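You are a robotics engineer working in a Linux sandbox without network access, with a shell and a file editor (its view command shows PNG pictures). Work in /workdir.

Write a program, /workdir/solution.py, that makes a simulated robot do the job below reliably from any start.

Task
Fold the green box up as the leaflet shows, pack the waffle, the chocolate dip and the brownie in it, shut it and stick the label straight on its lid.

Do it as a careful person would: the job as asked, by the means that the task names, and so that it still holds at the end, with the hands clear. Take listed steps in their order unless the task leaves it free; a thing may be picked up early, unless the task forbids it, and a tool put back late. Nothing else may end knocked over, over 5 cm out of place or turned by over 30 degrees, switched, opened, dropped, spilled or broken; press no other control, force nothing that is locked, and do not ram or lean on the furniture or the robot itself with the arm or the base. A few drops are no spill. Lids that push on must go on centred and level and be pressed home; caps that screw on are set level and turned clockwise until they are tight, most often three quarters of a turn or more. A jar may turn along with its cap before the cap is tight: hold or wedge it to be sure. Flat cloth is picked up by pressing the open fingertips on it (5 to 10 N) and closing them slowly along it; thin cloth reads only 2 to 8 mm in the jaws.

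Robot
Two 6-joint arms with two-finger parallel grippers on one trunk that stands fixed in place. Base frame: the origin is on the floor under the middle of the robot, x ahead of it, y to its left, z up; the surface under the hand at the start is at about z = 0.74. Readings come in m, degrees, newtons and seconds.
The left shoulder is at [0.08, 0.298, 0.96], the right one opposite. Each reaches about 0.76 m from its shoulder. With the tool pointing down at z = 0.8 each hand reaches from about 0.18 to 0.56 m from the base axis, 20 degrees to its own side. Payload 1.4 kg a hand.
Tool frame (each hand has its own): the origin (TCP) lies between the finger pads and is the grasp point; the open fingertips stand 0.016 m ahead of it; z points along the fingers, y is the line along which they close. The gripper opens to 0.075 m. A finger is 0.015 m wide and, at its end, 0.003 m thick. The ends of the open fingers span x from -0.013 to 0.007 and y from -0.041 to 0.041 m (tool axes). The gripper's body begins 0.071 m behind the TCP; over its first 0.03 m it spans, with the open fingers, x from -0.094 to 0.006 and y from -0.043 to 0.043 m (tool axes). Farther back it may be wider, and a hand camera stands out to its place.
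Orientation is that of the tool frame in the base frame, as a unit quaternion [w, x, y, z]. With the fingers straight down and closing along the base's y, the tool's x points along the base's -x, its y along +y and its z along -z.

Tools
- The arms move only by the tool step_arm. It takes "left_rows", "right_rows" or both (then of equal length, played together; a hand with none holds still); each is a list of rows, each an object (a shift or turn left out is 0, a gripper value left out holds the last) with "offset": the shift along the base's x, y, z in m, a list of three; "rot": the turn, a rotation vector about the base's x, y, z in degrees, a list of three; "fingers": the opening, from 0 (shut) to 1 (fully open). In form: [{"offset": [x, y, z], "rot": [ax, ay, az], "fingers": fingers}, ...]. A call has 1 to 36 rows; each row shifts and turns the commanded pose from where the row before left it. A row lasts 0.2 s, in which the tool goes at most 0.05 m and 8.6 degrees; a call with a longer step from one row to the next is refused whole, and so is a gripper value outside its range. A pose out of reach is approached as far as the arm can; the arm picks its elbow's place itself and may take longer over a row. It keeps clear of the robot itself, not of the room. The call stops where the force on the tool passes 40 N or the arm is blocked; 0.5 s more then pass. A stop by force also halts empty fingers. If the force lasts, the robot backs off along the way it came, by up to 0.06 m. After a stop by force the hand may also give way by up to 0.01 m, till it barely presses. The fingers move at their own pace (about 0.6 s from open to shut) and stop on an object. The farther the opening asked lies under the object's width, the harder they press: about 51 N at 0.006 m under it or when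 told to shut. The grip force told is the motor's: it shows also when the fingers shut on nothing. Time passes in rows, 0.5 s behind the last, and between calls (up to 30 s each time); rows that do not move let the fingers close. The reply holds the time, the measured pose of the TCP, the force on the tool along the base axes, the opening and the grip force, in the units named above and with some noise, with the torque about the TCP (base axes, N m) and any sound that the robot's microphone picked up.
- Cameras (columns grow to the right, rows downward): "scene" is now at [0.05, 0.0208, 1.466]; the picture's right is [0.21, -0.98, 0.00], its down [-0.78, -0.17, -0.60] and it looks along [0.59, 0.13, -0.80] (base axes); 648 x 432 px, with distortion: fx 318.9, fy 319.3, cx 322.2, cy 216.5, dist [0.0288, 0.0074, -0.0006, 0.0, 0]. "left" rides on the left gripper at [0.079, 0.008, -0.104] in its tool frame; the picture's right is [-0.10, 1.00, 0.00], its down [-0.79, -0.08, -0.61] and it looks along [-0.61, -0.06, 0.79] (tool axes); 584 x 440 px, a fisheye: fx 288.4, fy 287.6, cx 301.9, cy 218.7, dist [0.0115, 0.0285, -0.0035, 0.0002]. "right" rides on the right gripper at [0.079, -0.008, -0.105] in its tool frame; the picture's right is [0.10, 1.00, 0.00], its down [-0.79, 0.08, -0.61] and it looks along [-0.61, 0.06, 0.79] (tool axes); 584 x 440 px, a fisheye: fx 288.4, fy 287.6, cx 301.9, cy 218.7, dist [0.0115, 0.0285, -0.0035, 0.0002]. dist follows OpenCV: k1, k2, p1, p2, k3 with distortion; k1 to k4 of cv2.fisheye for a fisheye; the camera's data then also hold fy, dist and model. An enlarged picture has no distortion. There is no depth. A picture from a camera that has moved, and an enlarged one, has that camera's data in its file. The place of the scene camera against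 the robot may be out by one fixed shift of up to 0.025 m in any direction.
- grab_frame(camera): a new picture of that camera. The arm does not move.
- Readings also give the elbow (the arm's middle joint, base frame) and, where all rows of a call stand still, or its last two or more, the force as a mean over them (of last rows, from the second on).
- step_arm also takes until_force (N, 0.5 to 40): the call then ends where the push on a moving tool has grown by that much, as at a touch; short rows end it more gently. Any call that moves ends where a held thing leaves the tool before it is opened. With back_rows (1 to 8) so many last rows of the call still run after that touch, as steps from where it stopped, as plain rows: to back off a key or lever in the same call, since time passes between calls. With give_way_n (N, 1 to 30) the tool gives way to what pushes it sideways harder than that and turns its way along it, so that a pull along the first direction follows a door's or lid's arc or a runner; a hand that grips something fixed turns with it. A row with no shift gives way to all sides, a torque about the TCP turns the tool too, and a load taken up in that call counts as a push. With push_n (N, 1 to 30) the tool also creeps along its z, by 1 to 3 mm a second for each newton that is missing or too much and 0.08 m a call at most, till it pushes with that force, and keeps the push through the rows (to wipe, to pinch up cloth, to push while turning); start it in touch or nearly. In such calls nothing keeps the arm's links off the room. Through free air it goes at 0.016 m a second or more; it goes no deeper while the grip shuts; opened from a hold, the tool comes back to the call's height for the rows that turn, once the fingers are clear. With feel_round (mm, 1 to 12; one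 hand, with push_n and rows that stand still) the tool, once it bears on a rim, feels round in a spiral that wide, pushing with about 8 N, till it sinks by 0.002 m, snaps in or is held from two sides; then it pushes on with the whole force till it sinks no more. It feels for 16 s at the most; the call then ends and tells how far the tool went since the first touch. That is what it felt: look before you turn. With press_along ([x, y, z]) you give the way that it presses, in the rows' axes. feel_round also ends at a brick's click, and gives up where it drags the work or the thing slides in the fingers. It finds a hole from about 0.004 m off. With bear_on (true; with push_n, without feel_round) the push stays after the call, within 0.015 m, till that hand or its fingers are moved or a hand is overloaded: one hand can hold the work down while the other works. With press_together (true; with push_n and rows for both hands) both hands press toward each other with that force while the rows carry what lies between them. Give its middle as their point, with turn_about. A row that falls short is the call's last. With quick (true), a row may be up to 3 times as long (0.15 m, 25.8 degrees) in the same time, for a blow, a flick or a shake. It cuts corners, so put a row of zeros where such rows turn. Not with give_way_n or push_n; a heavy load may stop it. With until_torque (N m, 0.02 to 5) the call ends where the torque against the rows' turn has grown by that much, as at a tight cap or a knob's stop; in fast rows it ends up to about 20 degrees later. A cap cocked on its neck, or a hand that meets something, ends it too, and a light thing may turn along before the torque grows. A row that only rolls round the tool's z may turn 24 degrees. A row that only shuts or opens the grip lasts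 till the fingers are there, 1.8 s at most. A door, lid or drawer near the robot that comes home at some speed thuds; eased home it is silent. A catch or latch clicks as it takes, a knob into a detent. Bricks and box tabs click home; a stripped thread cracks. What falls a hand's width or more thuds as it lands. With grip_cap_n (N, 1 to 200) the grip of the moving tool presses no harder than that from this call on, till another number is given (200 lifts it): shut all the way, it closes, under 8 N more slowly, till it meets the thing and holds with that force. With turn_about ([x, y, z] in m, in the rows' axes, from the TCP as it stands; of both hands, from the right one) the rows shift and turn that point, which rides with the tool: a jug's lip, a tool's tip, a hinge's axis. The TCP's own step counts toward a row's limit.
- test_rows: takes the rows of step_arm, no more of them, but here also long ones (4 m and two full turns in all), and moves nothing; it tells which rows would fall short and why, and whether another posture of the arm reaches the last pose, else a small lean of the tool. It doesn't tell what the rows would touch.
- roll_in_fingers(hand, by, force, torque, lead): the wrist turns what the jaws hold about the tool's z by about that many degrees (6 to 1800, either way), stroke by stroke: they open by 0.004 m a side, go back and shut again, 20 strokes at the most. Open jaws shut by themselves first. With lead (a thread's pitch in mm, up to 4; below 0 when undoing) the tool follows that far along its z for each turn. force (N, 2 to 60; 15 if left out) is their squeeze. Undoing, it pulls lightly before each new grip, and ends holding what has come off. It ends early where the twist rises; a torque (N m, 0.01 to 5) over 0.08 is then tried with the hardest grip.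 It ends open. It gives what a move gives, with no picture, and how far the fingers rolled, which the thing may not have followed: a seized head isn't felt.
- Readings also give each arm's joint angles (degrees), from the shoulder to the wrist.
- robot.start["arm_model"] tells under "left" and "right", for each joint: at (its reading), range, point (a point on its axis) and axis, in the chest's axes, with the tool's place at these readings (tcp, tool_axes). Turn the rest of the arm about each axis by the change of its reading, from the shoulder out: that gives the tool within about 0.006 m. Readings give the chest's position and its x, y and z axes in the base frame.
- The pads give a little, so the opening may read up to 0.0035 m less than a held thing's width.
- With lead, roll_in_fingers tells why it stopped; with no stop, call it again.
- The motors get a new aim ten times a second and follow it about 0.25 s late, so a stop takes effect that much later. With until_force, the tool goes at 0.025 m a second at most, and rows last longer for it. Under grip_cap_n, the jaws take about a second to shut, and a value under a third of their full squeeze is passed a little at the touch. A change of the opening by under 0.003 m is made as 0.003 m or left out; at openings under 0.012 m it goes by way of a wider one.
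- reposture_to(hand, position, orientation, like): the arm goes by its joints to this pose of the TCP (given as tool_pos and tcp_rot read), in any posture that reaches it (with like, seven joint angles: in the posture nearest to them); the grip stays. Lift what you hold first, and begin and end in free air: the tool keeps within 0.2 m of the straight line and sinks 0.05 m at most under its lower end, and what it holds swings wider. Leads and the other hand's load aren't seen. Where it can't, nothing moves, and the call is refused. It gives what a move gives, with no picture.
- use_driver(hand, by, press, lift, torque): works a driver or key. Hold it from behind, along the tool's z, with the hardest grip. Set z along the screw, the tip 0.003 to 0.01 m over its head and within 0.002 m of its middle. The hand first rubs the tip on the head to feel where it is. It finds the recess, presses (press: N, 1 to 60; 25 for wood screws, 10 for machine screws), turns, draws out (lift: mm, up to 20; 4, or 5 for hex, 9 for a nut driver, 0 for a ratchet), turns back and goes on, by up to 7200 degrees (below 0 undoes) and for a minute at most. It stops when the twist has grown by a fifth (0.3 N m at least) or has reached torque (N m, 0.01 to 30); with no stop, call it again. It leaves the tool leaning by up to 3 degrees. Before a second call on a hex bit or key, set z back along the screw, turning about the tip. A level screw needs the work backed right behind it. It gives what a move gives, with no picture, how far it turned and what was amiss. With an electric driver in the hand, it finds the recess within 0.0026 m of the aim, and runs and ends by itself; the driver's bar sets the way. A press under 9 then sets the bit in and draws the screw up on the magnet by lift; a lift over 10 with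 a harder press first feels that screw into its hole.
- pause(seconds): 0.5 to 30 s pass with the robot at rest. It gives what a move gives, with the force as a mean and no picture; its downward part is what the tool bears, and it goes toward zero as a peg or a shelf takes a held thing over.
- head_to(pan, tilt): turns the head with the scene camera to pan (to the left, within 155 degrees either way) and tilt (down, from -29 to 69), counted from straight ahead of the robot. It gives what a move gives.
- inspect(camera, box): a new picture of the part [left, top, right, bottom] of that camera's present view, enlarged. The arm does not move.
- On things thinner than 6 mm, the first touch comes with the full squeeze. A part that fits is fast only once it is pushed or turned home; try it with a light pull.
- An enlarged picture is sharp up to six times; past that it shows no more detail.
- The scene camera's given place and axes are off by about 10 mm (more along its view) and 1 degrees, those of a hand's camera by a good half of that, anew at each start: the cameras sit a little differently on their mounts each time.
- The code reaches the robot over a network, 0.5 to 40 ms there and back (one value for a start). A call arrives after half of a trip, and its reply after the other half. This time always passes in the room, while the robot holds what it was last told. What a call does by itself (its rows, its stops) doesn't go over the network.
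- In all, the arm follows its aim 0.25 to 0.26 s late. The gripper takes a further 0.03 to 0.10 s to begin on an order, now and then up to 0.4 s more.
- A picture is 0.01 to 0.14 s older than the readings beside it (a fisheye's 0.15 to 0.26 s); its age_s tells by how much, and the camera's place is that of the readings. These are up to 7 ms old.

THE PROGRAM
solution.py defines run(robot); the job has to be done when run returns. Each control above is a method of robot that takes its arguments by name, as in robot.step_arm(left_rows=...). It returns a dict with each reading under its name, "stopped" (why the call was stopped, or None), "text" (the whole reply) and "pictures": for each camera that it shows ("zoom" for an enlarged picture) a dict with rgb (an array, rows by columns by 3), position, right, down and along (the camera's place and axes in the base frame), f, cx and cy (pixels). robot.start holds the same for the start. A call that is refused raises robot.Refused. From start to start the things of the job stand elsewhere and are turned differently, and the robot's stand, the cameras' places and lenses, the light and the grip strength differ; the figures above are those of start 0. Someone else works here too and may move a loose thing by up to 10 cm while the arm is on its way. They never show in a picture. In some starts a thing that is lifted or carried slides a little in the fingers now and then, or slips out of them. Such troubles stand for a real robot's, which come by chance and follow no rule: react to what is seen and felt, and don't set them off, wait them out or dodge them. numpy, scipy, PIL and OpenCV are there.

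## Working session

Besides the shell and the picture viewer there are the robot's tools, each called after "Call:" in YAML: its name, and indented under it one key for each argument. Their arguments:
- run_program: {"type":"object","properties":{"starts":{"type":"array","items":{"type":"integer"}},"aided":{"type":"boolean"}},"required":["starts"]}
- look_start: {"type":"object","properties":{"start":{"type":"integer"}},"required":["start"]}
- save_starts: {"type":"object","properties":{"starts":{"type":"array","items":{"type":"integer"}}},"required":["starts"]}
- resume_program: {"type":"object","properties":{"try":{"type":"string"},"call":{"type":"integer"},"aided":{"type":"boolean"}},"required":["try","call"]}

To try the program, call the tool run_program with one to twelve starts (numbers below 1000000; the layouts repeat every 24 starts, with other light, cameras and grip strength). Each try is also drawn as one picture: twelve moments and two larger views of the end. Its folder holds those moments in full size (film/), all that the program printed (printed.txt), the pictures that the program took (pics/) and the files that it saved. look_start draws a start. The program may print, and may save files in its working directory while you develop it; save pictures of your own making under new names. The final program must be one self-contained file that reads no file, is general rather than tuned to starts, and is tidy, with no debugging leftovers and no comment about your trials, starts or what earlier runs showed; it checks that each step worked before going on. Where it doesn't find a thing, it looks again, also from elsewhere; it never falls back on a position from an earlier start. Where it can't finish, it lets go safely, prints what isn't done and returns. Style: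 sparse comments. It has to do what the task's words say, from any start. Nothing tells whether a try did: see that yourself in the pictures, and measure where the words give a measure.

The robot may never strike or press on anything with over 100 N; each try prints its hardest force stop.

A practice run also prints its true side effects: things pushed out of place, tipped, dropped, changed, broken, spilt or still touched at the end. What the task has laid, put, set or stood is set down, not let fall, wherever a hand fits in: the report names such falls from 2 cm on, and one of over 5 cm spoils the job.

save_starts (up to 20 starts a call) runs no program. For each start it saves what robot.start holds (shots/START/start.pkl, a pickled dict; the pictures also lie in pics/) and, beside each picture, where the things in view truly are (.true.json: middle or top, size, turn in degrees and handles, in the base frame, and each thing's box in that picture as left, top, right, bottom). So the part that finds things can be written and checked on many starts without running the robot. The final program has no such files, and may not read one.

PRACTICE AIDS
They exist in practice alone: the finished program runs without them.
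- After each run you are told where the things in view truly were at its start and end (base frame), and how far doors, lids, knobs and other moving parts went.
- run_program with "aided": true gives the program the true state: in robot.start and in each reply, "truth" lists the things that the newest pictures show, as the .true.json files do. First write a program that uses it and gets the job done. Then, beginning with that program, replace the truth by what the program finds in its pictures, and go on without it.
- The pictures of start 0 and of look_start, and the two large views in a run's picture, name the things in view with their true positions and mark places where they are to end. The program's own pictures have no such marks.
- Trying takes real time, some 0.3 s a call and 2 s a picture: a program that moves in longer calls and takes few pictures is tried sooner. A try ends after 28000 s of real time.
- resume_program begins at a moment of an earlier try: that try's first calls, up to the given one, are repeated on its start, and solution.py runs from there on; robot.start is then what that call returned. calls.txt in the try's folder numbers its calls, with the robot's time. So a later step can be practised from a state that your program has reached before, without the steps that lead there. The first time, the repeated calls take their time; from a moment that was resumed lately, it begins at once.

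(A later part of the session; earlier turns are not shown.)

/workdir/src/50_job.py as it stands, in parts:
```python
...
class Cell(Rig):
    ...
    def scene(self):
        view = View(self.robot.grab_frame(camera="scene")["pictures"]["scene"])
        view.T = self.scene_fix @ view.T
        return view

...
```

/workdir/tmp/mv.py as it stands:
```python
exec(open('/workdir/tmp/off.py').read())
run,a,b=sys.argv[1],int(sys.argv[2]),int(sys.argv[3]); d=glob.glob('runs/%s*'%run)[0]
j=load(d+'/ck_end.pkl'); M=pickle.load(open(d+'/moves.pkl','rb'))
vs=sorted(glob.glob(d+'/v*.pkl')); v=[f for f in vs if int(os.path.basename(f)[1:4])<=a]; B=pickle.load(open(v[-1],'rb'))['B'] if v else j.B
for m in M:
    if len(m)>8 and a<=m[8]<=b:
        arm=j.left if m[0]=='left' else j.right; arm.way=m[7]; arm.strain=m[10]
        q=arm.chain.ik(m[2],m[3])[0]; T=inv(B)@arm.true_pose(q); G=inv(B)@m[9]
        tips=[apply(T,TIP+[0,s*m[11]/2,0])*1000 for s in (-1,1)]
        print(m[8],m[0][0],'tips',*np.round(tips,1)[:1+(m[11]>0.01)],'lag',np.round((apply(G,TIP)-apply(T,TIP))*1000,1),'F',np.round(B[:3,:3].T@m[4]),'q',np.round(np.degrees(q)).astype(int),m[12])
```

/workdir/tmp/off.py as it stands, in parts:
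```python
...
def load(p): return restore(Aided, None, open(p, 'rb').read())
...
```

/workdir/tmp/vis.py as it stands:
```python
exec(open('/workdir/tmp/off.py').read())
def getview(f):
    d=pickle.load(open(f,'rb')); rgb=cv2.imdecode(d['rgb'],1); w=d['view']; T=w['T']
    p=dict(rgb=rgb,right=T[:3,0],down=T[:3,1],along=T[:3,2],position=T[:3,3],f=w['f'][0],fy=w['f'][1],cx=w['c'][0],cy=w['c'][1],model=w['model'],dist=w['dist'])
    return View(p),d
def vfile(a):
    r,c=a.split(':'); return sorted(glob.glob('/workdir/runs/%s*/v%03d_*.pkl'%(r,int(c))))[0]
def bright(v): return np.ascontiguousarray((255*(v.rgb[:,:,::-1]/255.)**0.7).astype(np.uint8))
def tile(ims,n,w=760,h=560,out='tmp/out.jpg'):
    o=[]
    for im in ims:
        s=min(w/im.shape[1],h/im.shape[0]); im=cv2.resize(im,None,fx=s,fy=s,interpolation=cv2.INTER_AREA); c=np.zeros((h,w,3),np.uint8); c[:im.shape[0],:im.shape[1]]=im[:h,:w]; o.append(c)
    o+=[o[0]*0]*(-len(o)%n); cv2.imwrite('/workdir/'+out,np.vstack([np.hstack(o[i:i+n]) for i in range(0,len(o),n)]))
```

```bash
cd /workdir && ls runs/083_start62 | grep -v '^v[0-9]' | head -40; awk -F'[][]' '$2>=620' runs/083_start62/log.txt | cut -c1-200 | head -150
```

```text
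calls.txt
ck_arrange.pkl
ck_choose_place.pkl
ck_clasped.pkl
ck_end.pkl
ck_fold_left.pkl
ck_fold_right.pkl
ck_fold_wings.pkl
ck_free.pkl
ck_get_bearings.pkl
ck_lock_sides.pkl
ck_pack_food.pkl
ck_right.pkl
ck_shut_lid.pkl
ck_stick_label.pkl
ck_survey.pkl
ck_turn_for_packing.pkl
ck_wall20.pkl
film
film.png
log.txt
moves.pkl
pics
printed.txt
sheet0.jpg
solution.py
[628] look  [401, 40] -81 ERR[3, 2, 1]  1125/139 
[628] CKPT lock_sides call 628
[628] == turn_for_packing
[634] TEXT left r3 meet the robot's body; 0.02 m and 4.0
[635] TEXT left r1 meet the robot's body; 0.039 m and 8.0
[636] look  [401, 38] -80 ERR[2, 2, 1]  831/75 
[643] look  [475, 25] -67   951/80 
[643] CKPT turn_for_packing call 643
[643] == pack_food
[644] top 0.00 w[463, 556, 749],170,t0 c[480, 394, 748],-39,t0 b[372, 419, 748],159,t0 l[413, -370, 815],-90,t0
[645] look  [475, 25] -67   954/83 
[646] survey c[494, 383],-0 e2/-0 b[388, 411],156 e1/2 w[480, 537],168 e10/1 l[410, -376],-92 e3/1 packed
[648] close waffle 0.54 [ 1. 19.  8.] 1.2
[666] gripped waffle w[465, 563, 749],170,t0 c[480, 394, 748],-39,t0 b[372, 419, 748],159,t0 l[413, -370, 815],-90,t0 l tip [-486.6  216.5    5.9] err [-0.4  3.9  2. ] F [ 1. -6.  3.] w41
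[667] route left via 12 spare 4 least 16
[677] set down w[485, 53, 763],114,t19 c[480, 394, 748],-39,t0 b[372, 419, 748],159,t0 l[413, -370, 815],-90,t0 l tip [-7.9 23.6 12.3] err [ 1.2 -0.7 -0.6] F [1. 0. 1.] w41
[680] pushed w[487, 54, 752],113,t0 c[480, 394, 748],-39,t0 b[372, 419, 748],159,t0 l[413, -370, 815],-90,t0 l tip [-10.6  21.9  11. ] err [-1.6 -0.4 -5.9] F [ 3.  3. -3.] w49
[684] look  [475, 25] -67   967/69 
[685] survey c[494, 383],-0 e2/-0 b[388, 411],156 e1/2 l[411, -376],-92 e3/1 packed w
[686] top 60.23 w[487, 54, 752],113,t0 c[480, 394, 748],-39,t0 b[372, 419, 748],159,t0 l[413, -370, 815],-90,t0
[687] top 60.12 w[487, 54, 752],113,t0 c[480, 394, 748],-39,t0 b[372, 419, 748],159,t0 l[413, -370, 815],-90,t0
[688] look  [475, 25] -67   964/73 
[689] survey c[494, 383],0 e2/-0 b[388, 411],156 e1/2 l[411, -376],-92 e3/1 packed w
[691] close chocolate dip 0.81 [ 4.  7. -1.] 1.0
[705] gripped chocolate dip w[487, 54, 752],113,t0 c[480, 394, 749],-39,t0 b[372, 419, 748],159,t0 l[413, -370, 815],-90,t0 l tip [-326.3  164.1    3.9] err [0.1 0.5 1.5] F [1. 4. 0.] w51
[706] route left via 14 spare 3 least 12
[727] set down w[489, 55, 752],115,t0 c[466, -12, 753],-27,t5 b[372, 419, 748],159,t0 l[413, -370, 815],-90,t0 l tip [ 42.4 -18.7   9.4] err [-0.8 -0.9  0.8] F [-5. -3. -0.] w51
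[731] look  [475, 25] -67   928/71 
[732] survey b[387, 411],156 e1/2 l[411, -376],-92 e3/1 packed w c
[733] top 71.08 w[489, 55, 752],115,t0 c[465, -11, 751],-29,t0 b[372, 419, 748],159,t0 l[413, -370, 815],-90,t0
[734] top 71.15 w[489, 55, 752],115,t0 c[465, -11, 751],-29,t0 b[372, 419, 748],159,t0 l[413, -370, 815],-90,t0
[735] look  [475, 25] -67   927/72 
[736] survey b[387, 411],156 e1/2 l[411, -376],-92 e3/1 packed w c
[738] close brownie 0.80 [2. 8. 1.] 2.0
[752] gripped brownie w[489, 55, 752],115,t0 c[465, -11, 751],-29,t0 b[373, 419, 748],159,t0 l[413, -370, 815],-90,t0 l tip [-394.8   74.2    2.1] err [ 1.8 -0.2  0.4] F [-0. -0.  0.] w55
[753] route left via 5 spare 3 least 10
[775] set down w[495, 57, 752],113,t0 c[465, -11, 751],-29,t0 b[444, 58, 755],113,t2 l[413, -370, 815],-90,t0 l tip [-32.4 -12.3   8. ] err [3.6 2.5 2. ] F [0. 1. 1.] w55
[779] look  [475, 25] -67   877/67 
[780] survey l[411, -376],-92 e3/1 packed b w c
[781] top 84.75 w[495, 57, 752],113,t0 c[465, -11, 751],-29,t0 b[444, 59, 751],113,t0 l[413, -370, 815],-90,t0
[781] CKPT pack_food call 781
[781] == fold_wings
[790] look  [475, 20] -66   590/64 
[798] look  [437, 21] -91  tuck=4  766/37 
[803] pinched box [0.43, 0.028, 0.741] -90 tilt 0 | F=90 feL=90 beL=90 oL=90 tL=89 iL=92 wL=-1 beR=90 tR=89 wR=1 r tip [120.8  62.4 133.8] err [-0.2 -1.6 -0.5] F [-1. -5.  0.] w2
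[804] swung box [0.431, 0.028, 0.741] -90 tilt 0 | F=90 lid=-2 feL=90 beL=90 oL=90 tL=89 iL=92 beR=90 tR=89 wR=104 r tip [ 86.   37.8 136. ] err [0.5 2.  0.7] F [ 4. -1.  0.] w2
[809] look wingR [438, 21] -91 ERR[3, 2, 0] tuck=4 wR=53  741/39 
[815] past box [0.431, 0.028, 0.742] -90 tilt 0 | F=90 lid=-3 feL=90 beL=90 oL=90 tL=89 iL=92 tR=89 wR=134 r tip [ 62.2  60.5 136.8] err [-5.8 -7.3  2.5] F [ 3. -6. -0.] w68
[817] squeezed box [0.431, 0.028, 0.742] -90 tilt 0 | F=90 lid=-1 feL=90 beL=90 oL=90 tL=89 iL=92 beR=90 tR=89 wR=163 r tip [ 67.   54.9 126.2] err [ 1.  -5.  -8.3] F [-1.  4. -2.] w12
[821] look wingR [438, 21] -91  tuck=4 wR=88  720/32 
[826] look  [441, 24] -90  tuck=4 wR=88  1046/96 
[835] look  [440, 26] -91  tuck=4 wR=89/85  773/47 
[842] pinched box [0.434, 0.033, 0.742] -89 tilt 0 | F=90 beL=90 tL=88 wL=-1 feR=90 beR=90 oR=90 tR=89 iR=92 wR=85 l tip [-120.    59.5  125.2] err [ 1.  -5.3 -9.1] F [-0. -3.  0.] w2
[843] swung box [0.432, 0.034, 0.743] -88 tilt 1 | lid=-5 beL=90 tL=88 wL=103 feR=90 beR=90 oR=90 tR=89 iR=91 wR=85 l tip [-83.1  31.7 126.7] err [ 2.4 -4.1 -8.6] F [-2. -2. -1.] w2
[848] look wingL [438, 29] -89 ERR[2, 2, 0] tuck=4 wL=55 wR=90/85  712/67 
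[853] past box [0.431, 0.034, 0.742] -88 tilt 0 | F=90 lid=-3 tL=88 wL=134 feR=90 beR=90 oR=90 tR=89 iR=91 wR=85 l tip [-61.8  62.  130. ] err [ 6.2 -5.9 -4.2] F [-2.  4. -2.] w68
[855] squeezed box [0.431, 0.034, 0.742] -88 tilt 0 | F=90 tL=88 wL=162 feR=90 beR=90 oR=90 tR=89 iR=91 wR=85 l tip [-65.9  58.1 129.5] err [ 0.1 -1.7 -5. ] F [-2.  3. -0.] w12
[859] look wingL [439, 28] -90 ERR[2, 2, 0] tuck=4 wL=88 wR=91/85  686/46 
[859] CKPT fold_wings call 859
[859] == shut_lid
[863] pinched box [0.431, 0.034, 0.741] -88 tilt 0 | F=90 lid=-3 tuck=6 wL=85 feR=90 beR=90 oR=90 tR=89 iR=91 wR=85 l tip [-50.4  62.5 224.3] err [-0.4 -2.6 -0. ] F [ 0. -5.  0.] w2
[865] swung box [0.431, 0.034, 0.741] -88 tilt 0 | F=90 tuck=82 wL=85 feR=90 beR=90 oR=90 tR=89 iR=91 wR=85 l tip [-51.8  27.4 192. ] err [-1.8 -1.9 -2. ] F [-0.  0.  5.] w2
[874] handed box [0.433, 0.035, 0.741] -89 tilt 0 | B=90 lid=4 tuck=92 tL=88 wL=85 beR=90 oR=90 tR=88 iR=91 wR=85 r tip [ 20.   41.9 183.6] err [ 0.  -8.7 -6.1] F [-1. -2.  4.] w62
[877] clasped [ 0.4  1.3 -1.9] box [0.433, 0.035, 0.742] -89 tilt 0 | B=90 lid=2 tuck=108 tL=88 wL=85 beR=90 oR=90 tR=88 iR=91 wR=85 r tip [ 20.7  47.5 174.7] err [ 0.7 -2.8 -4. ] F [-2.  2.  2.] w62
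[878] clasped [ 0.4  1.3 -1.9] box [0.433, 0.034, 0.741] -89 tilt 0 | B=90 lid=3 tuck=120 tL=88 wL=85 beR=90 oR=90 tR=88 iR=91 wR=85 r tip [ 22.5  46.  165.6] err [ 2.5 -0.7 -3.2] F [-1.  4.  4.] w55
[880] clasped [ 0.2  1.3 -1.5] box [0.433, 0.034, 0.742] -89 tilt 0 | B=90 lid=2 tuck=126 tL=88 wL=85 beR=90 oR=90 tR=88 iR=91 wR=85 r tip [ 22.3  43.2 161.9] err [ 2.3 -1.9 -4. ] F [-0.  2.  2.] w44
[881] clasped [ 0.2  1.3 -1.5] box [0.435, 0.035, 0.741] -88 tilt 0 | B=90 lid=2 tuck=131 tL=88 wL=85 beR=90 oR=90 tR=88 iR=91 wR=85 r tip [ 21.4  45.  162. ] err [ 1.4 -3.1 -1.8] F [ 3. -6. -1.] w32
[882] CKPT clasped call 882
[883] lid 15 box [0.432, 0.034, 0.741] -89 tilt 0 | F=90 B=91 lid=17 tuck=140 wL=85 beR=90 oR=90 tR=88 iR=91 wR=85 r tip [ 24.7  15.4 142.5] err [  4.7  -6.7 -13.8] F [-2.  3.  3.] w34
[884] lid 30 box [0.43, 0.032, 0.741] -89 tilt 0 | F=90 B=91 lid=33 tuck=140 wL=87 feR=90 oR=90 tR=88 iR=91 wR=87 r tip [ 26.9  -7.3 128.2] err [  6.9  -7.8 -14.8] F [-1.  2.  4.] w34
[885] lid 45 box [0.428, 0.032, 0.741] -89 tilt 0 | F=90 B=91 lid=48 tuck=140 feR=90 beR=90 oR=90 tR=88 iR=91 wR=88 r tip [ 28.5 -24.2 111. ] err [  8.5  -7.5 -13.7] F [ 1. -1.  5.] w34
[886] lid 64 box [0.429, 0.033, 0.741] -89 tilt 0 | F=90 B=91 lid=68 tuck=141 feR=90 beR=90 oR=90 tR=88 iR=91 wR=89 r tip [ 28.4 -32.7  84.4] err [  8.4  -1.8 -11.7] F [0. 0. 3.] w34
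[887] roll 69 box [0.425, 0.037, 0.741] -90 tilt 0 | F=90 B=91 lid=69 tuck=127 feR=90 beR=90 oR=90 tR=88 iR=91 wR=89 r tip [ 22.6 -43.4  85.7] err [ 2.6 -1.5 -3.7] F [-0.  0. -0.] w38
[888] roll 72 box [0.425, 0.036, 0.741] -90 tilt 0 | F=90 B=91 lid=73 tuck=107 feR=90 beR=90 oR=90 tR=88 iR=91 wR=89 r tip [ 22.3 -49.9  83.3] err [ 2.3  0.6 -4.9] F [-0.  0.  0.] w45
[889] roll 77 box [0.42, 0.034, 0.741] -91 tilt 0 | F=89 B=91 lid=82 tuck=97 feR=90 beR=90 oR=90 tR=88 iR=91 wR=89 r tip [ 24.2 -58.2  78. ] err [  4.2  -0.4 -10.6] F [ 2. -2.  3.] w51
[890] roll 88 box [0.418, 0.033, 0.741] -91 tilt 0 | F=89 B=91 lid=91 tuck=89 feR=90 beR=90 oR=90 tR=88 iR=91 wR=89 r tip [ 24.1 -59.3  69. ] err [ 4.1 -3.6 -4.1] F [ 2. -2.  9.] w39
[894] look lid tuck [425, 26] -93  lid=93 tuck=130 wL=87 wR=91  440/67 
[899] pressed box [0.418, 0.033, 0.741] -91 tilt 0 | F=89 B=91 lid=91 tuck=88 feR=90 beR=90 oR=90 tR=88 iR=91 wR=89 r tip [ 31.7 -39.   63.9] err [ 1.7 -2.3 -4.1] F [-1.  1. 17.] w0
[903] look lid tuck [425, 27] -93  lid=93 tuck=130 wL=87 wR=90  450/76 
[903] CKPT shut_lid call 903
[903] == stick_label
[905] look  [425, 28] -93 ERR[2, 2, 0] lid=93 tuck=130 wL=87 wR=90  456/70 
[906] survey l[411, -376],-92 e3/1 packed b w c
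[906] label plan right (40, 45, 1) (42, 45, 1) 12
[908] close label 1.00 [-4. -4.  2.] 1.5
[920] close label 0.35 [ 25. -20.   1.] 0.1
[925] over b[410, 69, 751],89,t0 l[440, 17, 850],-93,t48 r tip [ 28.1  -9.5 137.6] err [ 0.6 -1.3  0.6] F [ 0. -1. -3.] w0
[930] laid b[403, 74, 751],89,t0 l[430, 19, 822],-92,t2 r tip [ 27.3 -29.7  88.9] err [-0.2 -1.5  0.9] F [-2.  2. -3.] w0
[933] pinned b[401, 74, 751],90,t0 l[429, 19, 822],-92,t6 l tip [12.7 30.9 74.6] err [-1.3  1.9  6.6] F [-2. -2. 12.] w0
[935] off b[401, 74, 751],90,t0 l[425, 19, 814],-92,t2 r tip [ 29.7 -65.8  89.8] err [ 2.2 -3.8 -4.2] F [-0.  2. -4.] w10
[940] look  [418, 34] -92 ERR[1, 3, 0] lid=94 tuck=130 wL=87 wR=90  438/86 
[941] top 0.81 b[401, 74, 751],90,t0 l[425, 19, 810],-92,t2
[962] CKPT stick_label call 962
[962] DONE
[963] end  
[963] things b[401, 74, 751],90,t0 l[425, 19, 809],-92,t2
[963] CKPT end call 963
```

```bash
cd /workdir && sed -n '648,684p' runs/083_start62/calls.txt | cut -c1-220; cat runs/083_start62/printed.txt | tail -5; python3 tmp/mv.py 083_start62 648 682 | cut -c1-200; grep -h "gripped waffle" runs/0[78]*/log.txt | sed 's/.*F \[/F [/' | tr '\n' ';'
```

```text
648 1233.2 s grab_frame
649 1234.0 s step_arm
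650 1235.0 s step_arm
651 1235.9 s step_arm
652 1236.8 s step_arm
653 1237.8 s step_arm
654 1239.3 s step_arm
655 1240.2 s step_arm
656 1241.2 s step_arm
657 1242.1 s step_arm
658 1243.0 s step_arm
659 1244.6 s step_arm
660 1245.9 s step_arm
661 1246.8 s step_arm
662 1247.8 s step_arm
663 1248.7 s step_arm
664 1249.6 s step_arm
665 1252.8 s step_arm
666 1253.9 s step_arm
667 1255.2 s step_arm
668 1260.3 s step_arm
669 1261.3 s step_arm
670 1262.3 s step_arm
671 1263.2 s step_arm
672 1266.2 s step_arm
673 1267.1 s step_arm
674 1268.1 s step_arm
675 1269.0 s step_arm
676 1270.5 s step_arm
677 1271.5 s step_arm
678 1272.8 s step_arm
679 1273.7 s step_arm
680 1274.9 s step_arm
681 1276.2 s step_arm
682 1278.5 s step_arm
683 1282.3 s step_arm
684 1282.4 s inspect
649 l tips [-454.1  192.9   24.9] [-516.1  234.3   25.2] lag [-1.4 -1.  -1.2] F [ 1. -6.  0.] q [-31  61  57  59  83 -39] 
650 l tips [-457.3  192.9   26.4] [-519.6  233.7   26.8] lag [ 2.  -0.7 -2.7] F [ 1. -5.  0.] q [-31  61  57  59  83 -38] 
651 l tips [-455.2  192.9   26.7] [-517.1  234.3   26.1] lag [-0.3 -1.  -2.6] F [ 1. -4.  1.] q [-32  61  57  59  81 -39] 
652 l tips [-455.1  190.2   22. ] [-516.9  231.8   20.5] lag [-0.4  1.6  2.6] F [ 2. -6.  1.] q [-32  62  56  60  81 -39] 
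653 l tips [-456.4  190.1   20.3] [-518.2  231.7   19.3] lag [0.9 1.7 4. ] F [-1.  6. -1.] q [-31  62  56  59  82 -39] 
654 l tips [-457.1  192.1    5.5] [-518.8  233.7    5.2] lag [ 1.8 -0.3 -3.5] F [0. 1. 5.] q [-31  63  58  56  82 -39] 
655 l tips [-457.4  192.1    5.4] [-519.1  233.7    5.2] lag [ 2.  -0.3 -3.4] F [-0. -1.  5.] q [-31  63  58  56  82 -39] 
656 l tips [-457.3  192.2    5. ] [-519.   233.8    4.8] lag [ 2.  -0.4 -3. ] F [ 1.  2. 10.] q [-31  63  58  56  82 -39] 
657 l tips [-457.1  192.1    4.9] [-518.8  233.7    4.8] lag [ 1.8 -0.3 -3. ] F [-1.  3. 10.] q [-31  63  58  56  82 -39] 
658 l tips [-457.1  192.1    4.9] [-518.8  233.7    4.8] lag [ 1.8 -0.3 -3. ] F [-1. -0. 10.] q [-31  63  58  56  82 -39] 
659 l tips [-457.1  192.3    4.4] [-518.8  233.9    4.5] lag [  1.8  -0.5 -11.6] F [ 0.  1. 14.] q [-31  63  58  55  82 -39] 
660 l tips [-457.2  193.     5.1] [-519.1  234.6    5.2] lag [ 1.9 -1.2 -1.3] F [-0. -3.  1.] q [-31  63  58  56  82 -39] 
661 l tips [-456.7  193.3    5.7] [-518.6  234.9    5.9] lag [ 1.4 -1.5 -1.9] F [-1.  1.  2.] q [-31  63  58  56  82 -39] 
662 l tips [-457.3  193.2    5.8] [-519.2  234.7    5.8] lag [ 2.  -1.3 -2. ] F [-0. -5.  3.] q [-31  63  58  56  82 -39] 
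663 l tips [-456.8  193.1    5.9] [-518.7  234.7    5.9] lag [ 1.5 -1.3 -2. ] F [ 1. -7.  3.] q [-31  63  58  56  82 -39] 
664 l tips [-456.8  193.2    5.8] [-518.6  234.7    5.8] lag [ 1.5 -1.3 -1.9] F [-0. -4.  4.] q [-31  63  58  56  82 -39] 
665 l tips [-469.7  205.     6. ] [-503.6  228.     5.8] lag [ 0.4 -3.9 -2. ] F [ 2. -6.  4.] q [-31  63  58  56  81 -39] 
666 l tips [-469.7  205.     6. ] [-503.6  228.     5.8] lag [ 0.4 -3.9 -2. ] F [ 1. -6.  3.] q [-31  63  58  56  81 -39] 
667 l tips [-466.9  199.2   21.4] [-500.6  222.1   19.9] lag [-2.8  2.  13.2] F [-1. -0. -2.] q [-32  63  55  61  80 -39] 
668 l tips [-11.2 -12.5  99.6] [-12.1  26.4 112.6] lag [ 2.3 -2.5 -0.1] F [-6. -4. -1.] q [ 37  44  72  50 100 -30] 
669 l tips [-10.6 -13.3 100.3] [-10.5  25.3 113.4] lag [ 1.2 -1.5 -0.9] F [-4. -2. -1.] q [ 37  44  71  51 100 -31] 
670 l tips [-12.4 -15.5  85.8] [-12.1  23.4  98.8] lag [3.2 0.3 0.6] F [1. 1. 1.] q [ 37  45  73  49 100 -31] 
671 l tips [ -8.  -16.2  85.8] [-7.5 22.8 98.5] lag [-1.3  0.9  0.7] F [-2. -0. -0.] q [ 37  45  73  48  99 -32] 
672 l tips [-9.7 -4.9 28. ] [-9.  34.1 40.5] lag [0.3 4.7 0.6] F [1. 0. 2.] q [ 36  51  76  39  99 -33] 
673 l tips [-11.3  -2.   24.3] [-10.9  37.1  36.7] lag [2.1 1.7 4.4] F [-3. -2. -0.] q [ 35  52  75  39  99 -32] 
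674 l tips [-10.5  -0.8  24.9] [-10.5  38.1  37.3] lag [1.5 0.6 3.8] F [-1. -1. -2.] q [ 35  52  75  39  99 -32] 
675 l tips [-9.6  0.7 27.6] [-9.7 39.4 40.3] lag [ 0.6 -0.8  0.9] F [-0. -1. -3.] q [ 36  52  75  39 100 -32] 
676 l tips [-6.8  6.5 10.9] [-7.  45.2 23.9] lag [-2.2 -1.6 -4.5] F [-1. -1.  1.] q [ 35  55  74  37  99 -32] 
677 l tips [-7.8  4.1  5.9] [-7.9 43.  18.7] lag [-1.2  0.7  0.6] F [1. 0. 1.] q [ 35  54  75  36  99 -33] 
678 l tips [-7.7  0.6  4.5] [-7.9 47.1 19.4] lag [-1.2  0.4  0.9] F [-0. -1.  1.] q [ 35  54  75  36  98 -33] 
679 l tips [-10.4  -1.2   3.6] [-10.4  45.4  18.4] lag [1.4 0.1 5.9] F [ 3.  2. -2.] q [ 35  54  76  36  98 -32] 
680 l tips [-10.6  -1.4   3.7] [-10.6  45.2  18.4] lag [1.6 0.4 5.9] F [ 3.  3. -3.] q [ 35  54  76  36  99 -32] 
681 l tips [-10.5  -6.8   2.1] [-10.6  50.3  20.2] lag [1.5 0.5 5.7] F [ 3.  2. -2.] q [ 35  54  76  36  99 -32] 
682 l tips [-17.5 -13.6 101.4] [-18.3  43.2 120.2] lag [-0.2 -4.6  3.3] F [-1.  0. -2.] q [ 35  43  72  50  99 -31] 
F [ 1. -0. -1.] w48;F [-0.  1. -0.] w45;F [-1.  0.  2.] w46;F [2. 1. 4.] w47;F [-1.  3.  3.] w46;F [ 0. -4.  0.] w46;F [-0. -3.  1.] w48;F [-1.  0.  4.] w47;F [ 1.  4. -1.] w46;F [-4. -4.  3.] w48;F [0. 1. 1.] w49;F [0. 2. 0.] w48;F [-2. -8. 28.] w73;F [-3. -6. 27.] w73;F [-7. -5. 28.] w69;F [-7. -5. 28.] w68;F [-7. -5. 28.] w68;F [-1.  4.  4.] w54;F [-0. -3.  2.] w48;F [-1.  1.  3.] w45;F [-0. -1.  3.] w49;F [ 0. -7.  2.] w46;F [-0.  2.  0.] w48;F [-5. -0.  1.] w46;F [-3. -1.  0.] w46;F [-3. -1. -1.] w47;F [ 1. -6.  2.] w45;F [4. 1. 2.] w47;F [-0.  3.  1.] w48;F [-1. -0.  4.] w48;F [-2. -4.  2.] w48;F [-4. -1.  2.] w47;F [-1.  6.  0.] w47;F [-1. -4.  2.] w46;F [-1.  0.  3.] w46;F [ 0. -4.  0.] w48;F [-5.  0.  2.] w47;F [ 1.  5. -1.] w46;F [0. 1. 0.] w47;F [ 0. -6.  3.] w48;F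 [-2. -6.  3.] w48;F [ 0. -0.  0.] w46;F [-1. -1.  2.] w49;F [-0.  1.  5.] w55;F [-1. -5.  1.] w49;F [-3. -6.  2.] w48;F [-0. -1. -1.] w48;F [-0.  4. -0.] w48;F [-0. -1.  0.] w47;F [ 0. -1.  0.] w49;F [ 1.  2. -0.] w49;F [-2. -0.  4.] w48;F [-0.  1.  0.] w48;F [-1. -2.  2.] w47;F [-0. -2.  0.] w49;F [ 1. -1.  3.] w48;F [-0.  0. -1.] w48;F [ 1.  3. -0.] w46;F [-0. -2. -0.] w46;F [-0.  1. -1.] w46;F [ 1.  3. -1.] w46;F [-0.  0. -1.] w48;F [0. 4. 0.] w48;F [-0.  1. -0.] w48;F [ 3. -1. -0.] w49;F [0. 0. 1.] w47;F [-3.  1. -0.] w48;F [ 4. -2.  1.] w46;F [-1.  1. -0.] w49;F [-0.  0. -1.] w46;F [ 1. -6.  3.] w41;
```

```bash
cd /workdir && cat src/36_things.py src/55_slide.py src/57_layout.py
```

```text
# ---------------------------------------------------------------- seeing the other things
# A thing's frame lies on the table under its middle, with x along its length.
# The label's frame lies in its middle, with y from the free end toward the feeder.

FOOD = {"waffle": mm(120, 56, 18), "chocolate dip": mm(52, 52, 17), "brownie": mm(65, 45, 16)}
FEEDER = mm(120, 118, 75)
LABEL = mm(60, 90, 0)
LABEL_ON_FEEDER = pose(mm(0, -38, 75))
LID_TOP = 0.068


def patch(size, step=0.012):
    return grid(*(np.linspace(-a / 2, a / 2, int(a / step) + 2) for a in size[:2]))


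def distance(F, size, P):
    """How far these points lie outside a thing's footprint."""
    Q = np.abs(apply(inv(F), P)[..., :2]) - size[:2] / 2
    return beyond(Q[..., 0], Q[..., 1])


def oblong(x0, x1, y0, y1):
    return mm((x0, y0, 0), (x1, y0, 0), (x1, y1, 0), (x0, y1, 0))


class Mark:
    """Flat patches of one colour, by which a thing is known. The colour goes down its sides from `top` to `foot`."""

    def __init__(self, patches, top, foot, turns):
        self.patches, self.top, self.foot, self.turns = patches, top, foot, turns
        sides = [(a, b, int(np.linalg.norm(b - a) / 0.003)) for P in patches for a, b in zip(P, np.roll(P, -1, 0))]
        self.rim = np.concatenate([np.linspace(a, b, 2 * n + 1)[1::2] for a, b, n in sides])
        self.out = np.concatenate([[np.cross(unit(b - a), (0, 0, 1))] * n for a, b, n in sides])

    def fit(self, view, layer, F, hidden=None):
        """The step in the layer across the outline at its best place near F, and that place."""
        facing = np.sum((apply(inv(F), view.T[:3, 3]) - self.rim) * self.out, 1) > 0
        rim = self.rim + np.outer(np.where(facing & (np.sum(self.rim * self.out, 1) > 0), self.foot, self.top), (0, 0, 1))
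        # A hand's camera is near enough to tell the distance by the thing's size.
        near = view.model == "fisheye"
        away = unit(F[:3, 3] - view.T[:3, 3]) * near

        def place(x):
            return shifted(slid(F, x[:3] * [1, 1, 20]), x[3] * away)

        def step(x, reach):
            pixels = view.project(apply(place(x), rim + np.multiply.outer(np.linspace(-reach, reach, 6), self.out)))
            values = view.sample(layer, pixels)
            shown = view.within(pixels).all(0) & (hidden is None or (view.sample(hidden, pixels) == 0).all(0))
            return x ** 2 @ [50, 50, 400, 200] - (values[:3] - values[3:]).mean(0) @ shown / max(shown.sum(), len(rim) / 2)

        shifts = np.arange(-0.018, 0.02, 0.006) if near else [0]
        x = min(np.array(list(product(shifts, shifts, [0.0], [0.0]))), key=lambda x: step(x, 0.012))
        for reach in (0.008, 0.004, 0.002):
            best = minimize(step, x, reach, "Nelder-Mead", options={"initial_simplex": x + reach * np.eye(5, 4), "xatol": 1e-4, "fatol": 1})
            x = best.x
        return -best.fun, place(x)


MARKS = {
    "waffle": Mark([oblong(-58.5, -32.3, -26, 26), oblong(32.3, 58.5, -26, 26)], 0.017, 0.0025, range(0, 180, 10)),
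    "chocolate dip": Mark([mm(*[(*polar(a, 26), 0) for a in range(0, 360, 15)])], 0.017, 0.014, [0]),
    "brownie": Mark([oblong(-30.6, 30.6, -20.7, 20.7)], 0.016, 0.0115, range(0, 180, 15)),
    "label": Mark([oblong(-30, 30, -45, 45)], 0, 0, range(0, 180, 8)),
}


def between(layer, low, high):
    return np.clip((layer - low) / (high - low), 0, 1)


def food_layer(view, name):
    hue = between(view.yellowness, 0.14, 0.26) if name == "waffle" else between(view.yellowness, 0.35, 0.25)
    return between(view.warmth, 0.04, 0.16) * hue


def find_food(view, where):
    """The places of the foods that show; the two brown ones are told apart by their outlines."""
    def free(P):
        return np.all([where(P)] + [distance(F, FOOD[name], P) > 0.015 for name, F in food.items()], 0)

    def find(name):
        mark = MARKS[name]
        return (*find_shape(view, food_layer(view, name), TABLE + mark.top, mark.patches, mark.turns, free), name)

    food = {}
    for names in (["waffle"], *[["chocolate dip", "brownie"]] * 2):
        match, F, name = max((find(name) for name in names if name not in food), key=lambda f: f[0])
        if match > 0.42:
            food[name] = MARKS[name].fit(view, food_layer(view, name), F)[1]
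    return food


def paper_layer(view, P):
    """Brightness, with print wiped out that is as fine as the label's near the point P."""
    fine = 0.005 * view.f[0] / np.linalg.norm(P - view.T[:3, 3])
    return np.log(cv2.morphologyEx(view.light, cv2.MORPH_CLOSE, square(2 * int(fine / 2) + 3)) + 10)


def find_label(view, where):
    """The label's place on its feeder, whose dark top goes round its far half; None if it isn't there."""
    dark = between(paper_layer(view, [0.45, 0, TABLE]) - np.log(view.grey + 10), -0.15, -0.45)
    top = [oblong(-55, -32, 0, 90), oblong(32, 55, 0, 90), oblong(-32, 32, 48, 90)]
    match, F = find_shape(view, dark, TABLE + FEEDER[2], top, range(0, 360, 6), where, [oblong(-29, 29, -44, 44)])
    return MARKS["label"].fit(view, paper_layer(view, F[:3, 3]), raised(F, FEEDER[2]))[1] if match > 0.65 else None


def table_edge(view, axis, places, across):
    """Where a straight edge first shows on the table's plane, going along this axis."""
    P = grid(places, across).reshape(len(places), len(across), 3)[..., [axis, 1 - axis, 2]]
    pixels = view.project(P + [0, 0, TABLE])
    steps = [np.abs(np.gradient(view.sample(layer, pixels), axis=0)) for layer in (np.log(view.light + 10), 3 * view.yellowness)]
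    step = np.median(sum(steps) * view.within(pixels), 1)
    return places[np.argmax(step > 0.45 * step.max())] if step.max() > 0.025 else places[-1]
# ---------------------------------------------------------------- sliding the blank

HUB = mm(0, 45, 0)
# Near the panels' corners the table holds the blank least against a fingertip that presses on it.
SPOTS = mm(*[(s * u, v, 0) for s in (-1, 1) for u, v in (
    (88, -117), (90, -61), (90, 61), (82, 130), (76, 249), (175, 46), (175, -46), (128, 92), (128, -92), (120, 195))])


class Slider(Watcher):
    def to_feeder(self, P):
        return np.minimum(distance(self.feeder, FEEDER, P), distance(self.feeder @ LABEL_ON_FEEDER, LABEL, P))

    def pressing(self, arm, point):
        ahead = np.interp(point[0], [0.31, 0.42], [-0.25, 0.1])
        return arm.eased(tool(point, (ahead, 0.3 * arm.side, -1), (-1, 0, 0)), np.array([0, -1.0, 0]))

    def drag_paths(self, route):
        """The hands' paths for two spots of the blank, well apart, that they can follow along this route."""
        tracks = np.array([apply(B, SPOTS) for B in [self.B] + through(self.B, route, 0.01, 3)])
        P = box_points(np.eye(4), self.angles)
        crowded = (np.linalg.norm((P[P[:, 2] > 0.008, None] - SPOTS)[..., :2], axis=-1) < 0.06).any(0)
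        costs = []
        for arm in self.arms:
            reach = np.linalg.norm(tracks[..., :2] - arm.chain.points[0, :2], axis=-1)
            costs.append((np.maximum(reach - 0.43, 0) + 5 * np.maximum(max(0.31, self.table_front + 0.025) - tracks[..., 0], 0)
                          + 5 * np.maximum(0.1 - self.to_feeder(tracks), 0)).max(0) + self.tried + crowded)
        apart = tracks[:, :, None] - tracks[:, None]
        cost = (costs[0][:, None] + costs[1] + 3 * np.maximum(0.15 - apart[..., 1].min(0), 0)
                - 0.3 * np.minimum(np.linalg.norm(apart[0], axis=-1), 0.3))
        chosen = list(np.unravel_index(cost.argmin(), cost.shape))
        self.tried[chosen] += 0.008
        return {arm: [self.pressing(arm, point) for point in tracks[:, k]] for arm, k in zip(self.arms, chosen)}

    def drag(self, paths):
        """Presses two fingertips on the card and takes them along these paths."""
        first = {arm: path[0] for arm, path in paths.items()}
        self.play({arm: self.transit(arm, lifted(arm.goal, 0.1), raised(T, 0.1)) + [raised(T, 0.06), raised(T, 0.025)]
                   for arm, T in first.items()}, 0.0, grip_cap_n=200)
        self.go(first, step=0.006)
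        down = np.array([0, 0, -12.0])
        self.bear({arm: down for arm in self.arms}, 3)
        start = {arm: -arm.lag * [1, 1, 0] for arm in self.arms}
        lead = dict(start)
        count = len(paths[self.left])
        for k in [*range(1, count, 6), *[count - 1] * 3]:
            self.play({arm: [shifted(T, lead[arm]) for T in path[k:k + 6]] + [shifted(path[k:k + 6][-1], lead[arm])] for arm, path in paths.items()},
                      loads={arm: down + 3.5 * unit(apply(path[k], TIP) - apply(path[k - 1], TIP)) for arm, path in paths.items()})
            late = {arm: (arm.lag - lead[arm] + start[arm]) * [1, 1, 0] for arm in self.arms}
            self.trace("dragged %s" % np.round([1000 * np.linalg.norm(v) for v in late.values()]))
            lead = {arm: np.clip(lead[arm] + 0.8 * late[arm], -0.03, 0.03) for arm in self.arms}
            if k + 6 >= count and max(np.linalg.norm(v) for v in late.values()) < 0.003:
                break
        self.play({arm: [arm.T] * 3 + [raised(arm.T, dz) for dz in (0.01, 0.03)] for arm in self.arms},
                  loads={arm: np.zeros(3) for arm in self.arms})
# ---------------------------------------------------------------- making room

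BLANK = np.r_[EDGE_POINT[EDGE_OPEN][::2], grid(np.arange(-0.2, 0.21, 0.04), (-0.03, 0.01, 0.04)),
              grid(np.arange(-0.12, 0.13, 0.04), np.arange(-0.1, 0.23, 0.04))]


def elbow_room(side, wide):
    """Where the fingers work beside the flat blank, in the box frame."""
    return np.r_[grid(side * np.arange(0.24, 0.245 + wide + 0.005, 0.005), np.arange(-0.015, 0.095, 0.015)),
                 grid(side * np.arange(0.15, 0.165 + wide, 0.01), np.arange(-0.15, 0.18, 0.02))]


class Arranger(Packer):
    def choose_place(self):
        """Where the box is folded, packed and shut: lid away from the robot, and far enough from the feeder."""
        x = max(0.422, self.table_front + 0.07)
        for y in np.arange(0.05, 0.22, 0.005):
            self.place = pose([x, y, TABLE + CARD], rz(-90))
            if (self.to_feeder(apply(self.place, elbow_room(1, 0.048))).min() > 0
                    and self.to_feeder(apply(self.place, BLANK)).min() > 0.02):
                break
        y = max(0.02, apply(self.feeder, patch(FEEDER, 1))[:, 1].max() + 0.16)
        places = [pose([max(0.438, x) + dx, y, TABLE + CARD], rz(-90)) for dx in (0, 0.015, -0.012, 0.03)]
        self.last_place = next((B for B in places if self.label_plans(B)), places[0])
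        self.packing_place = pose([min(self.last_place[0, 3] + 0.035, 0.485), y + 0.01, TABLE + CARD], rz(-66 + 110 * (y - 0.02)))
        self.open_box = cKDTree(box_points(self.packing_place, UPRIGHT))
        note("places", *(np.round(B[:2, 3] * 1000) for B in (self.place, self.packing_place, self.last_place)))

    def slide_route(self):
        """Poses that take the blank to its place: to a spot with room, round, and on."""
        start, goal = (np.r_[apply(T, HUB)[:2], yaw_of(T)] for T in (self.B, self.place))
        turn = wrap(goal[2] - start[2])
        now = apply(self.B, BLANK)
        room = min(0.02, self.to_feeder(now).min() - 0.002)
        farthest = max(now[:, 0].max(), apply(self.place, BLANK)[:, 0].max()) + 0.012
        best = np.inf, None
        for by in (turn, turn - 360 * np.sign(turn))[:1 + (abs(turn) > 100)]:
            end = np.r_[goal[:2], start[2] + by]
            routes = [[start, end]] + [[start, (x, y, start[2] + early * by), (x, y, end[2]), end] for early in (0, 0.3)
                                       for x in goal[0] + np.array([-0.03, 0, 0.03]) for y in np.arange(-0.04, 0.22, 0.025)]
            for route in routes:
                stops = [pose([x, y, TABLE + CARD], rz(yaw)) @ pose(-HUB) for a, b in zip(route, route[1:])
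                         for x, y, yaw in np.linspace(a, b, int(np.linalg.norm(np.subtract(b, a) * [50, 50, 0.15])) + 2)[1:]]
                swept = np.array([apply(T, BLANK) for T in stops])
                cost = (len(stops) + 4000 * max(0, room - self.to_feeder(swept).min())
                        + 3000 * max(0, swept[..., 0].max() - farthest) + 100 * swept[..., 1].max())
                if cost < best[0]:
                    best = cost, stops
        return best[1]

    def needed(self, route):
        return np.concatenate([apply(T, BLANK) for T in route]
                              + [apply(self.place, elbow_room(-1, 0.022)), apply(self.packing_place, patch(mm(260, 200), 0.03))])

    def arrange(self):
        """Slides the blank to its place, with the food out of its way and where it can be picked up later."""
        self.tried, moves = np.zeros(len(SPOTS)), dict.fromkeys(FOOD, 0)
        for _ in range(30):
            if len(self.food) < len(FOOD):
                self.survey()
                continue
            route = self.slide_route()
            taken = self.needed(route)
            blocking = [name for name, F in self.food.items() if distance(F, FOOD[name], taken).min() < 0.005]
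            d, a = gap(self.B, self.place)
            placed = d < 0.009 and a < 3
            if placed and not blocking:
                blocking = [name for name, F in self.food.items() if not self.packing(name, F) and moves[name] < 3]
            if blocking:
                name = max(blocking, key=lambda name: self.food[name][1, 3])
                moves[name] += 1
                self.trying(self.move_aside, name, np.r_[taken, apply(self.B, BLANK)])
                self.park([self.left])
                self.survey()
            elif not placed:
                turned = np.cumsum([gap(A, B)[1] for A, B in zip([self.B] + route, route)])
                stage = [T for T, by in zip(route, turned) if by <= turned[-1] / (turned[-1] // 62 + 1) + 3]
                self.trying(self.drag, self.drag_paths(stage))
                self.park()
                self.B = find_blank(self.scene())
                self.survey()
            else:
                return
        raise Trouble("the flat box can't be brought to a place for folding" if len(self.food) == len(FOOD) else "some food was not found")
```

```bash
cd /workdir && for n in "chocolate dip" brownie; do echo $n; grep -h "gripped $n" runs/0[78]*/log.txt | sed 's/.* w//' | sort -n | uniq -c | tr '\n' ';'; echo; done; python3 - <<'E'
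import json,glob
S=set()
for f in glob.glob('shots/*/pics/*scene.true.json')+glob.glob('shots/*/*scene.true.json'):
    d=json.load(open(f)); d=d if isinstance(d,list) else d.get('things',d)
    for t in d:
        if t['name'] in('waffle','brownie','chocolate dip'): S.add((t['name'],tuple(t['size'])))
print(S)
E
grep -n "roll\|shut\|down\|leaned\|palm\|trying\|look" runs/083_start40/log.txt | awk -F'[][]' '$2>=400' | cut -d: -f2- | sed 's/box \[[^]]*\]//; s/tilt 0 |//' | cut -c1-190 | head -50
```

```text
chocolate dip
     23 51;     24 52;      1 58;
brownie
     11 0;      3 36;      6 37;      1 38;      3 39;      5 40;      1 52;      6 54;      8 55;      4 56;      2 57;      1 64;      2 73;
{('chocolate dip', (0.052, 0.052, 0.017)), ('waffle', (0.12, 0.056, 0.018)), ('brownie', (0.065, 0.045, 0.016))}
[406] look outerR topR innerR [402, 79] -108  F=86 B=90 feL=97/88 beL=96/115! oL=38/33 tL=32 feR=116 beR=110/89! oR=52 tR=70 iR=41  839/58 
```

```bash
cd /workdir && cat tmp/d1.py tmp/sm.sh build.sh; cat tmp/roll.py | head -30; python3 tmp/roll.py 083_start62 083_start40 2>&1 | cut -c1-220 | tail -20
```

```text
# draw recorded closed-loop looks: d1.py N RUN:call ...
NOMAIN=1
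exec(open('/workdir/tmp/x1.py').read())
ims=[]
for a in sys.argv[2:]:
    v,d=getview(vfile(a)); j=Replay(); j.B,j.angles=d['before']; j.locked=d['locked']; j.arms=[StubArm(*x) for x in d['arms']]
    s=Sighting(v,j.hidden(v)); B,A=d['after']
    if os.environ.get('REDO'):
        t=time.time(); B,A,th,mi=s.fit(j.B,j.angles,d['groups'],j.locked); print(a,'%.1fs'%(time.time()-t),{n:round(w) for n,w in A.items() if abs(w)>2},round(th),round(mi))
    ims.append(draw(v,s,B,A,a))
tile(ims,int(sys.argv[1]),900,680)
#!/bin/bash
# sm.sh RUN : outcome, stops and vision errors per start
for d in /workdir/runs/$1*; do echo "## $(basename $d): $(grep -c . $d/log.txt) lines, $(tail -3 $d/log.txt | grep -o '^\[[0-9]*\]' | tail -1) $(grep -a 'DONE\|TROUBLE\|Error' $d/log.txt | tail -1 | cut -c1-110)"; grep -a "STOPPED\|trying\|BAD\|=[-0-9/]*!" $d/log.txt | sed 's/stopped in row/row/' | cut -c1-${2:-150} | head -${3:-8}; done
#!/bin/bash
# ./build.sh exp/x.py [checkpoint.pkl]
cd /workdir; (for f in src/*.py exp/dev.py $1; do cat $f; echo; echo; done
if [ -n "$2" ]; then python3 -c "
import base64,zlib,pickle,sys
b=open('$2','rb').read(); print('CK=%r'%base64.b64encode(zlib.compress(b)).decode()); print('resume at call',pickle.loads(b)[0],file=sys.stderr)"; fi) > solution.py; python3 -m py_compile solution.py && echo built
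import re,glob,sys
for d in sorted(sum([glob.glob('runs/%s*'%r) for r in sys.argv[1:]],[])):
    L=[l for l in open(d+'/log.txt',errors='ignore') if re.match(r'\[\d+\] (roll|shut|down|leaned|palm) ',l)]
    for i,l in enumerate(L):
        if ' shut ' not in l: continue
        c='R' if ' r tip' in l else 'L'
        def f(l):
            g=lambda k:(re.search(r' %s%s=(-?\d+)'%(k,c),l) or [0,'?'])[1]
            t=re.search(r'tip \[([^]]*)\]',l)[1].split()
            return '%s/%s/%s z%.0f w%s'%(g('o'),g('t'),g('i'),float(t[2]),l.split('w')[-1].strip())
        rest=[]
        for m in L[i+1:]:
            if ' roll ' in m: break
            rest.append(m)
        print(d[5:],c,' | '.join(f(x) for x in L[i-3:i+1]),'->',*( [f(rest[0]),'clicks',rest[-1].split()[2]] if rest else []))
083_start40 R 91/60/11 z68 w37 | 90/85/51 z40 w35 | 90/88/49 z24 w50 | 90/88/76 z21 w22 -> 89/83/84 z25 w19 clicks 0
083_start40 R 90/62/53 z52 w36 | 90/73/62 z39 w36 | 90/72/64 z23 w49 | 90/80/88 z22 w18 -> 89/74/94 z25 w20 clicks 0
083_start62 R 91/76/19 z60 w33 | 90/87/51 z38 w35 | 89/92/52 z14 w51 | 90/70/110 z13 w10 -> 90/69/111 z14 w10 clicks 2
083_start62 L 90/93/13 z72 w35 | 90/99/40 z50 w36 | 90/99/46 z23 w50 | 90/85/80 z24 w27 ->
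083_start62 L 90/59/66 z50 w36 | 90/70/75 z33 w35 | 90/70/79 z12 w50 | 90/68/112 z14 w16 -> 90/78/102 z12 w9 clicks 2
```

```bash
cd /workdir && cp -r src src_bak_084 && cat tmp/x1.py | head -70; ls runs/083_start40/v*.pkl | head -20 | xargs -n1 basename | tr '\n' ' '; grep -n "look\|CKPT" runs/083_start40/log.txt | head -12 | cut -c1-120;  grep -n "look\|CKPT" runs/083_start62/log.txt | head -14 | cut -c1-120
```

```text
# replay recorded looks through Watcher.sight
exec(open('/workdir/tmp/vis.py').read())
import time
class StubArm:
    def __init__(a,T,w,P): a.T,a.width,a.q=T,w,None; a.chain=a; a.P=P
    def frames(a,q): return a.T,a.P,None
class Replay(Watcher):
    def __init__(j): j.locked=set(); j.angles=dict.fromkeys(CREASES,0.0)
    def zoom(j,*a): return j.v
    def trace_sight(j,v,g,B,A,there,missing): j.last=(B,A,there,missing)
def track(run,verbose):
    j=Replay(); out=[]; fix=np.eye(4)
    for f in sorted(glob.glob('runs/%s/v*.pkl'%run)):
        v,d=getview(f)
        if not d['tag'].startswith('look'): continue
        j.v=v; j.B=d['before'][0]; j.arms=[StubArm(*a) for a in d['arms']]; At=d['angles']; Bt=d['B']; fresh={n for k,n in NAMES.items() if k in d['truth']}
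        if max(At.values())<3: j.B=slid(Bt,[.002,.002,.01])
        for c in 'RL':
            if At['outer'+c]>86 and At['inner'+c]>80 and 'outer'+c not in j.locked:
                new={n for n in CREASES if UPRIGHT[n] and (n[-1]==c or len(j.locked))}; j.locked|=new; j.angles.update(dict.fromkeys(new,90.0))
        names=[n for n in d['tag'].split()[1:] if n!='tuck' and n not in j.locked]; t=time.time()
        ok=j.sight([g for n in names for g in MOVES_WITH.get(n,[n])]); B,A,there,missing=j.last
        e=np.r_[(B[:2,3]-Bt[:2,3])*1000,wrap(yaw_of(B)-yaw_of(Bt))]
        out.append(dict(f=f,tag=d['tag'],e=e,A=A,At=At,B=B,fresh=fresh,t=time.time()-t,there=there,missing=missing,ok=ok,seen='green box' in d['truth'],locked=set(j.locked)))
        if verbose: print(os.path.basename(f)[1:4],d['tag'][5:],np.round(e,1),' '.join('%s %.0f/%.0f%s'%(n,A[n],At[n],'' if n in fresh else '?') for n in CREASES if (abs(A[n]-At[n])>2.5 and n not in j.locked) or n in d['tag']),'%.0f/%.0f'%(there,missing),'' if ok else 'BAD',flush=True)
    return out
def draw(v,s,B,A,tag=''):
    i,m,l,_=s.edges(B,A); p=m[:,:2]; lo=np.maximum(p.min(0)-25,0).astype(int); hi=(p.max(0)+25).astype(int); Z=2
    im=cv2.resize(bright(v),None,fx=Z,fy=Z,interpolation=cv2.INTER_CUBIC)
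    for q in s.points: im[min(int(q[1]*Z+1),im.shape[0]-1),min(int(q[0]*Z+1),im.shape[1]-1)]=(0,255,255)
    for q,c in zip(m,EDGE_CUT[i]): cv2.line(im,tuple((q[:2]*Z+1).astype(int)),tuple(((q[:2]+2*q[2:])*Z+1).astype(int)),(0,0,255) if c else (255,0,255),1)
    im=np.ascontiguousarray(im[lo[1]*Z:hi[1]*Z,lo[0]*Z:hi[0]*Z]); cv2.putText(im,tag,(5,25),0,0.7,(255,255,0),2); return im
if 'NOMAIN' not in globals():
    for r in sys.argv[1:]: pickle.dump(track(r,len(sys.argv)==2),open('tmp/track_%s.pkl'%r,'wb'))
v043_001.pkl v044_002.pkl v045_003.pkl v047_004.pkl v075_005.pkl v076_006.pkl v091_007.pkl v092_008.pkl v106_009.pkl v107_010.pkl v118_011.pkl v119_012.pkl v128_013.pkl v129_014.pkl v134_015.pkl v147_016.pkl v158_017.pkl v167_018.pkl v171_019.pkl v187_020.pkl 4:[43] look  [483, 34] -149   1550/32 
6:[43] CKPT get_bearings call 43
8:[44] look  [485, 35] -149   1543/39 
10:[45] CKPT survey call 45
13:[45] CKPT choose_place call 45
18:[75] look  [485, 35] -149   1550/32 
28:[91] look  [544, 53] -135   1537/33 
37:[106] look  [492, 37] -115   1690/24 
43:[118] look  [437, 68] -96   2025/24 
47:[128] look  [424, 74] -91   2062/43 
49:[129] CKPT arrange call 129
51:[134] look  [424, 75] -91   1677/66 
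4:[43] look  [505, -61] 29   2083/28 
6:[43] CKPT get_bearings call 43
8:[44] look  [507, -60] 30   2070/26 
10:[45] CKPT survey call 45
13:[45] CKPT choose_place call 45
18:[80] look  [507, -60] 30   2066/30 
25:[93] look  [475, -35] -19   1528/125 
31:[105] look  [435, 5] -47 ERR[0, 3, 0]  1561/51 
40:[120] look  [426, 40] -84   2044/28 
44:[130] look  [423, 48] -89   2125/31 
47:[136] look  [423, 48] -89   2126/43 
49:[137] CKPT arrange call 137
51:[142] look  [422, 50] -89   1706/70 
53:[155] look bearL [423, 49] -89  beL=105/96!  1630/85 
```

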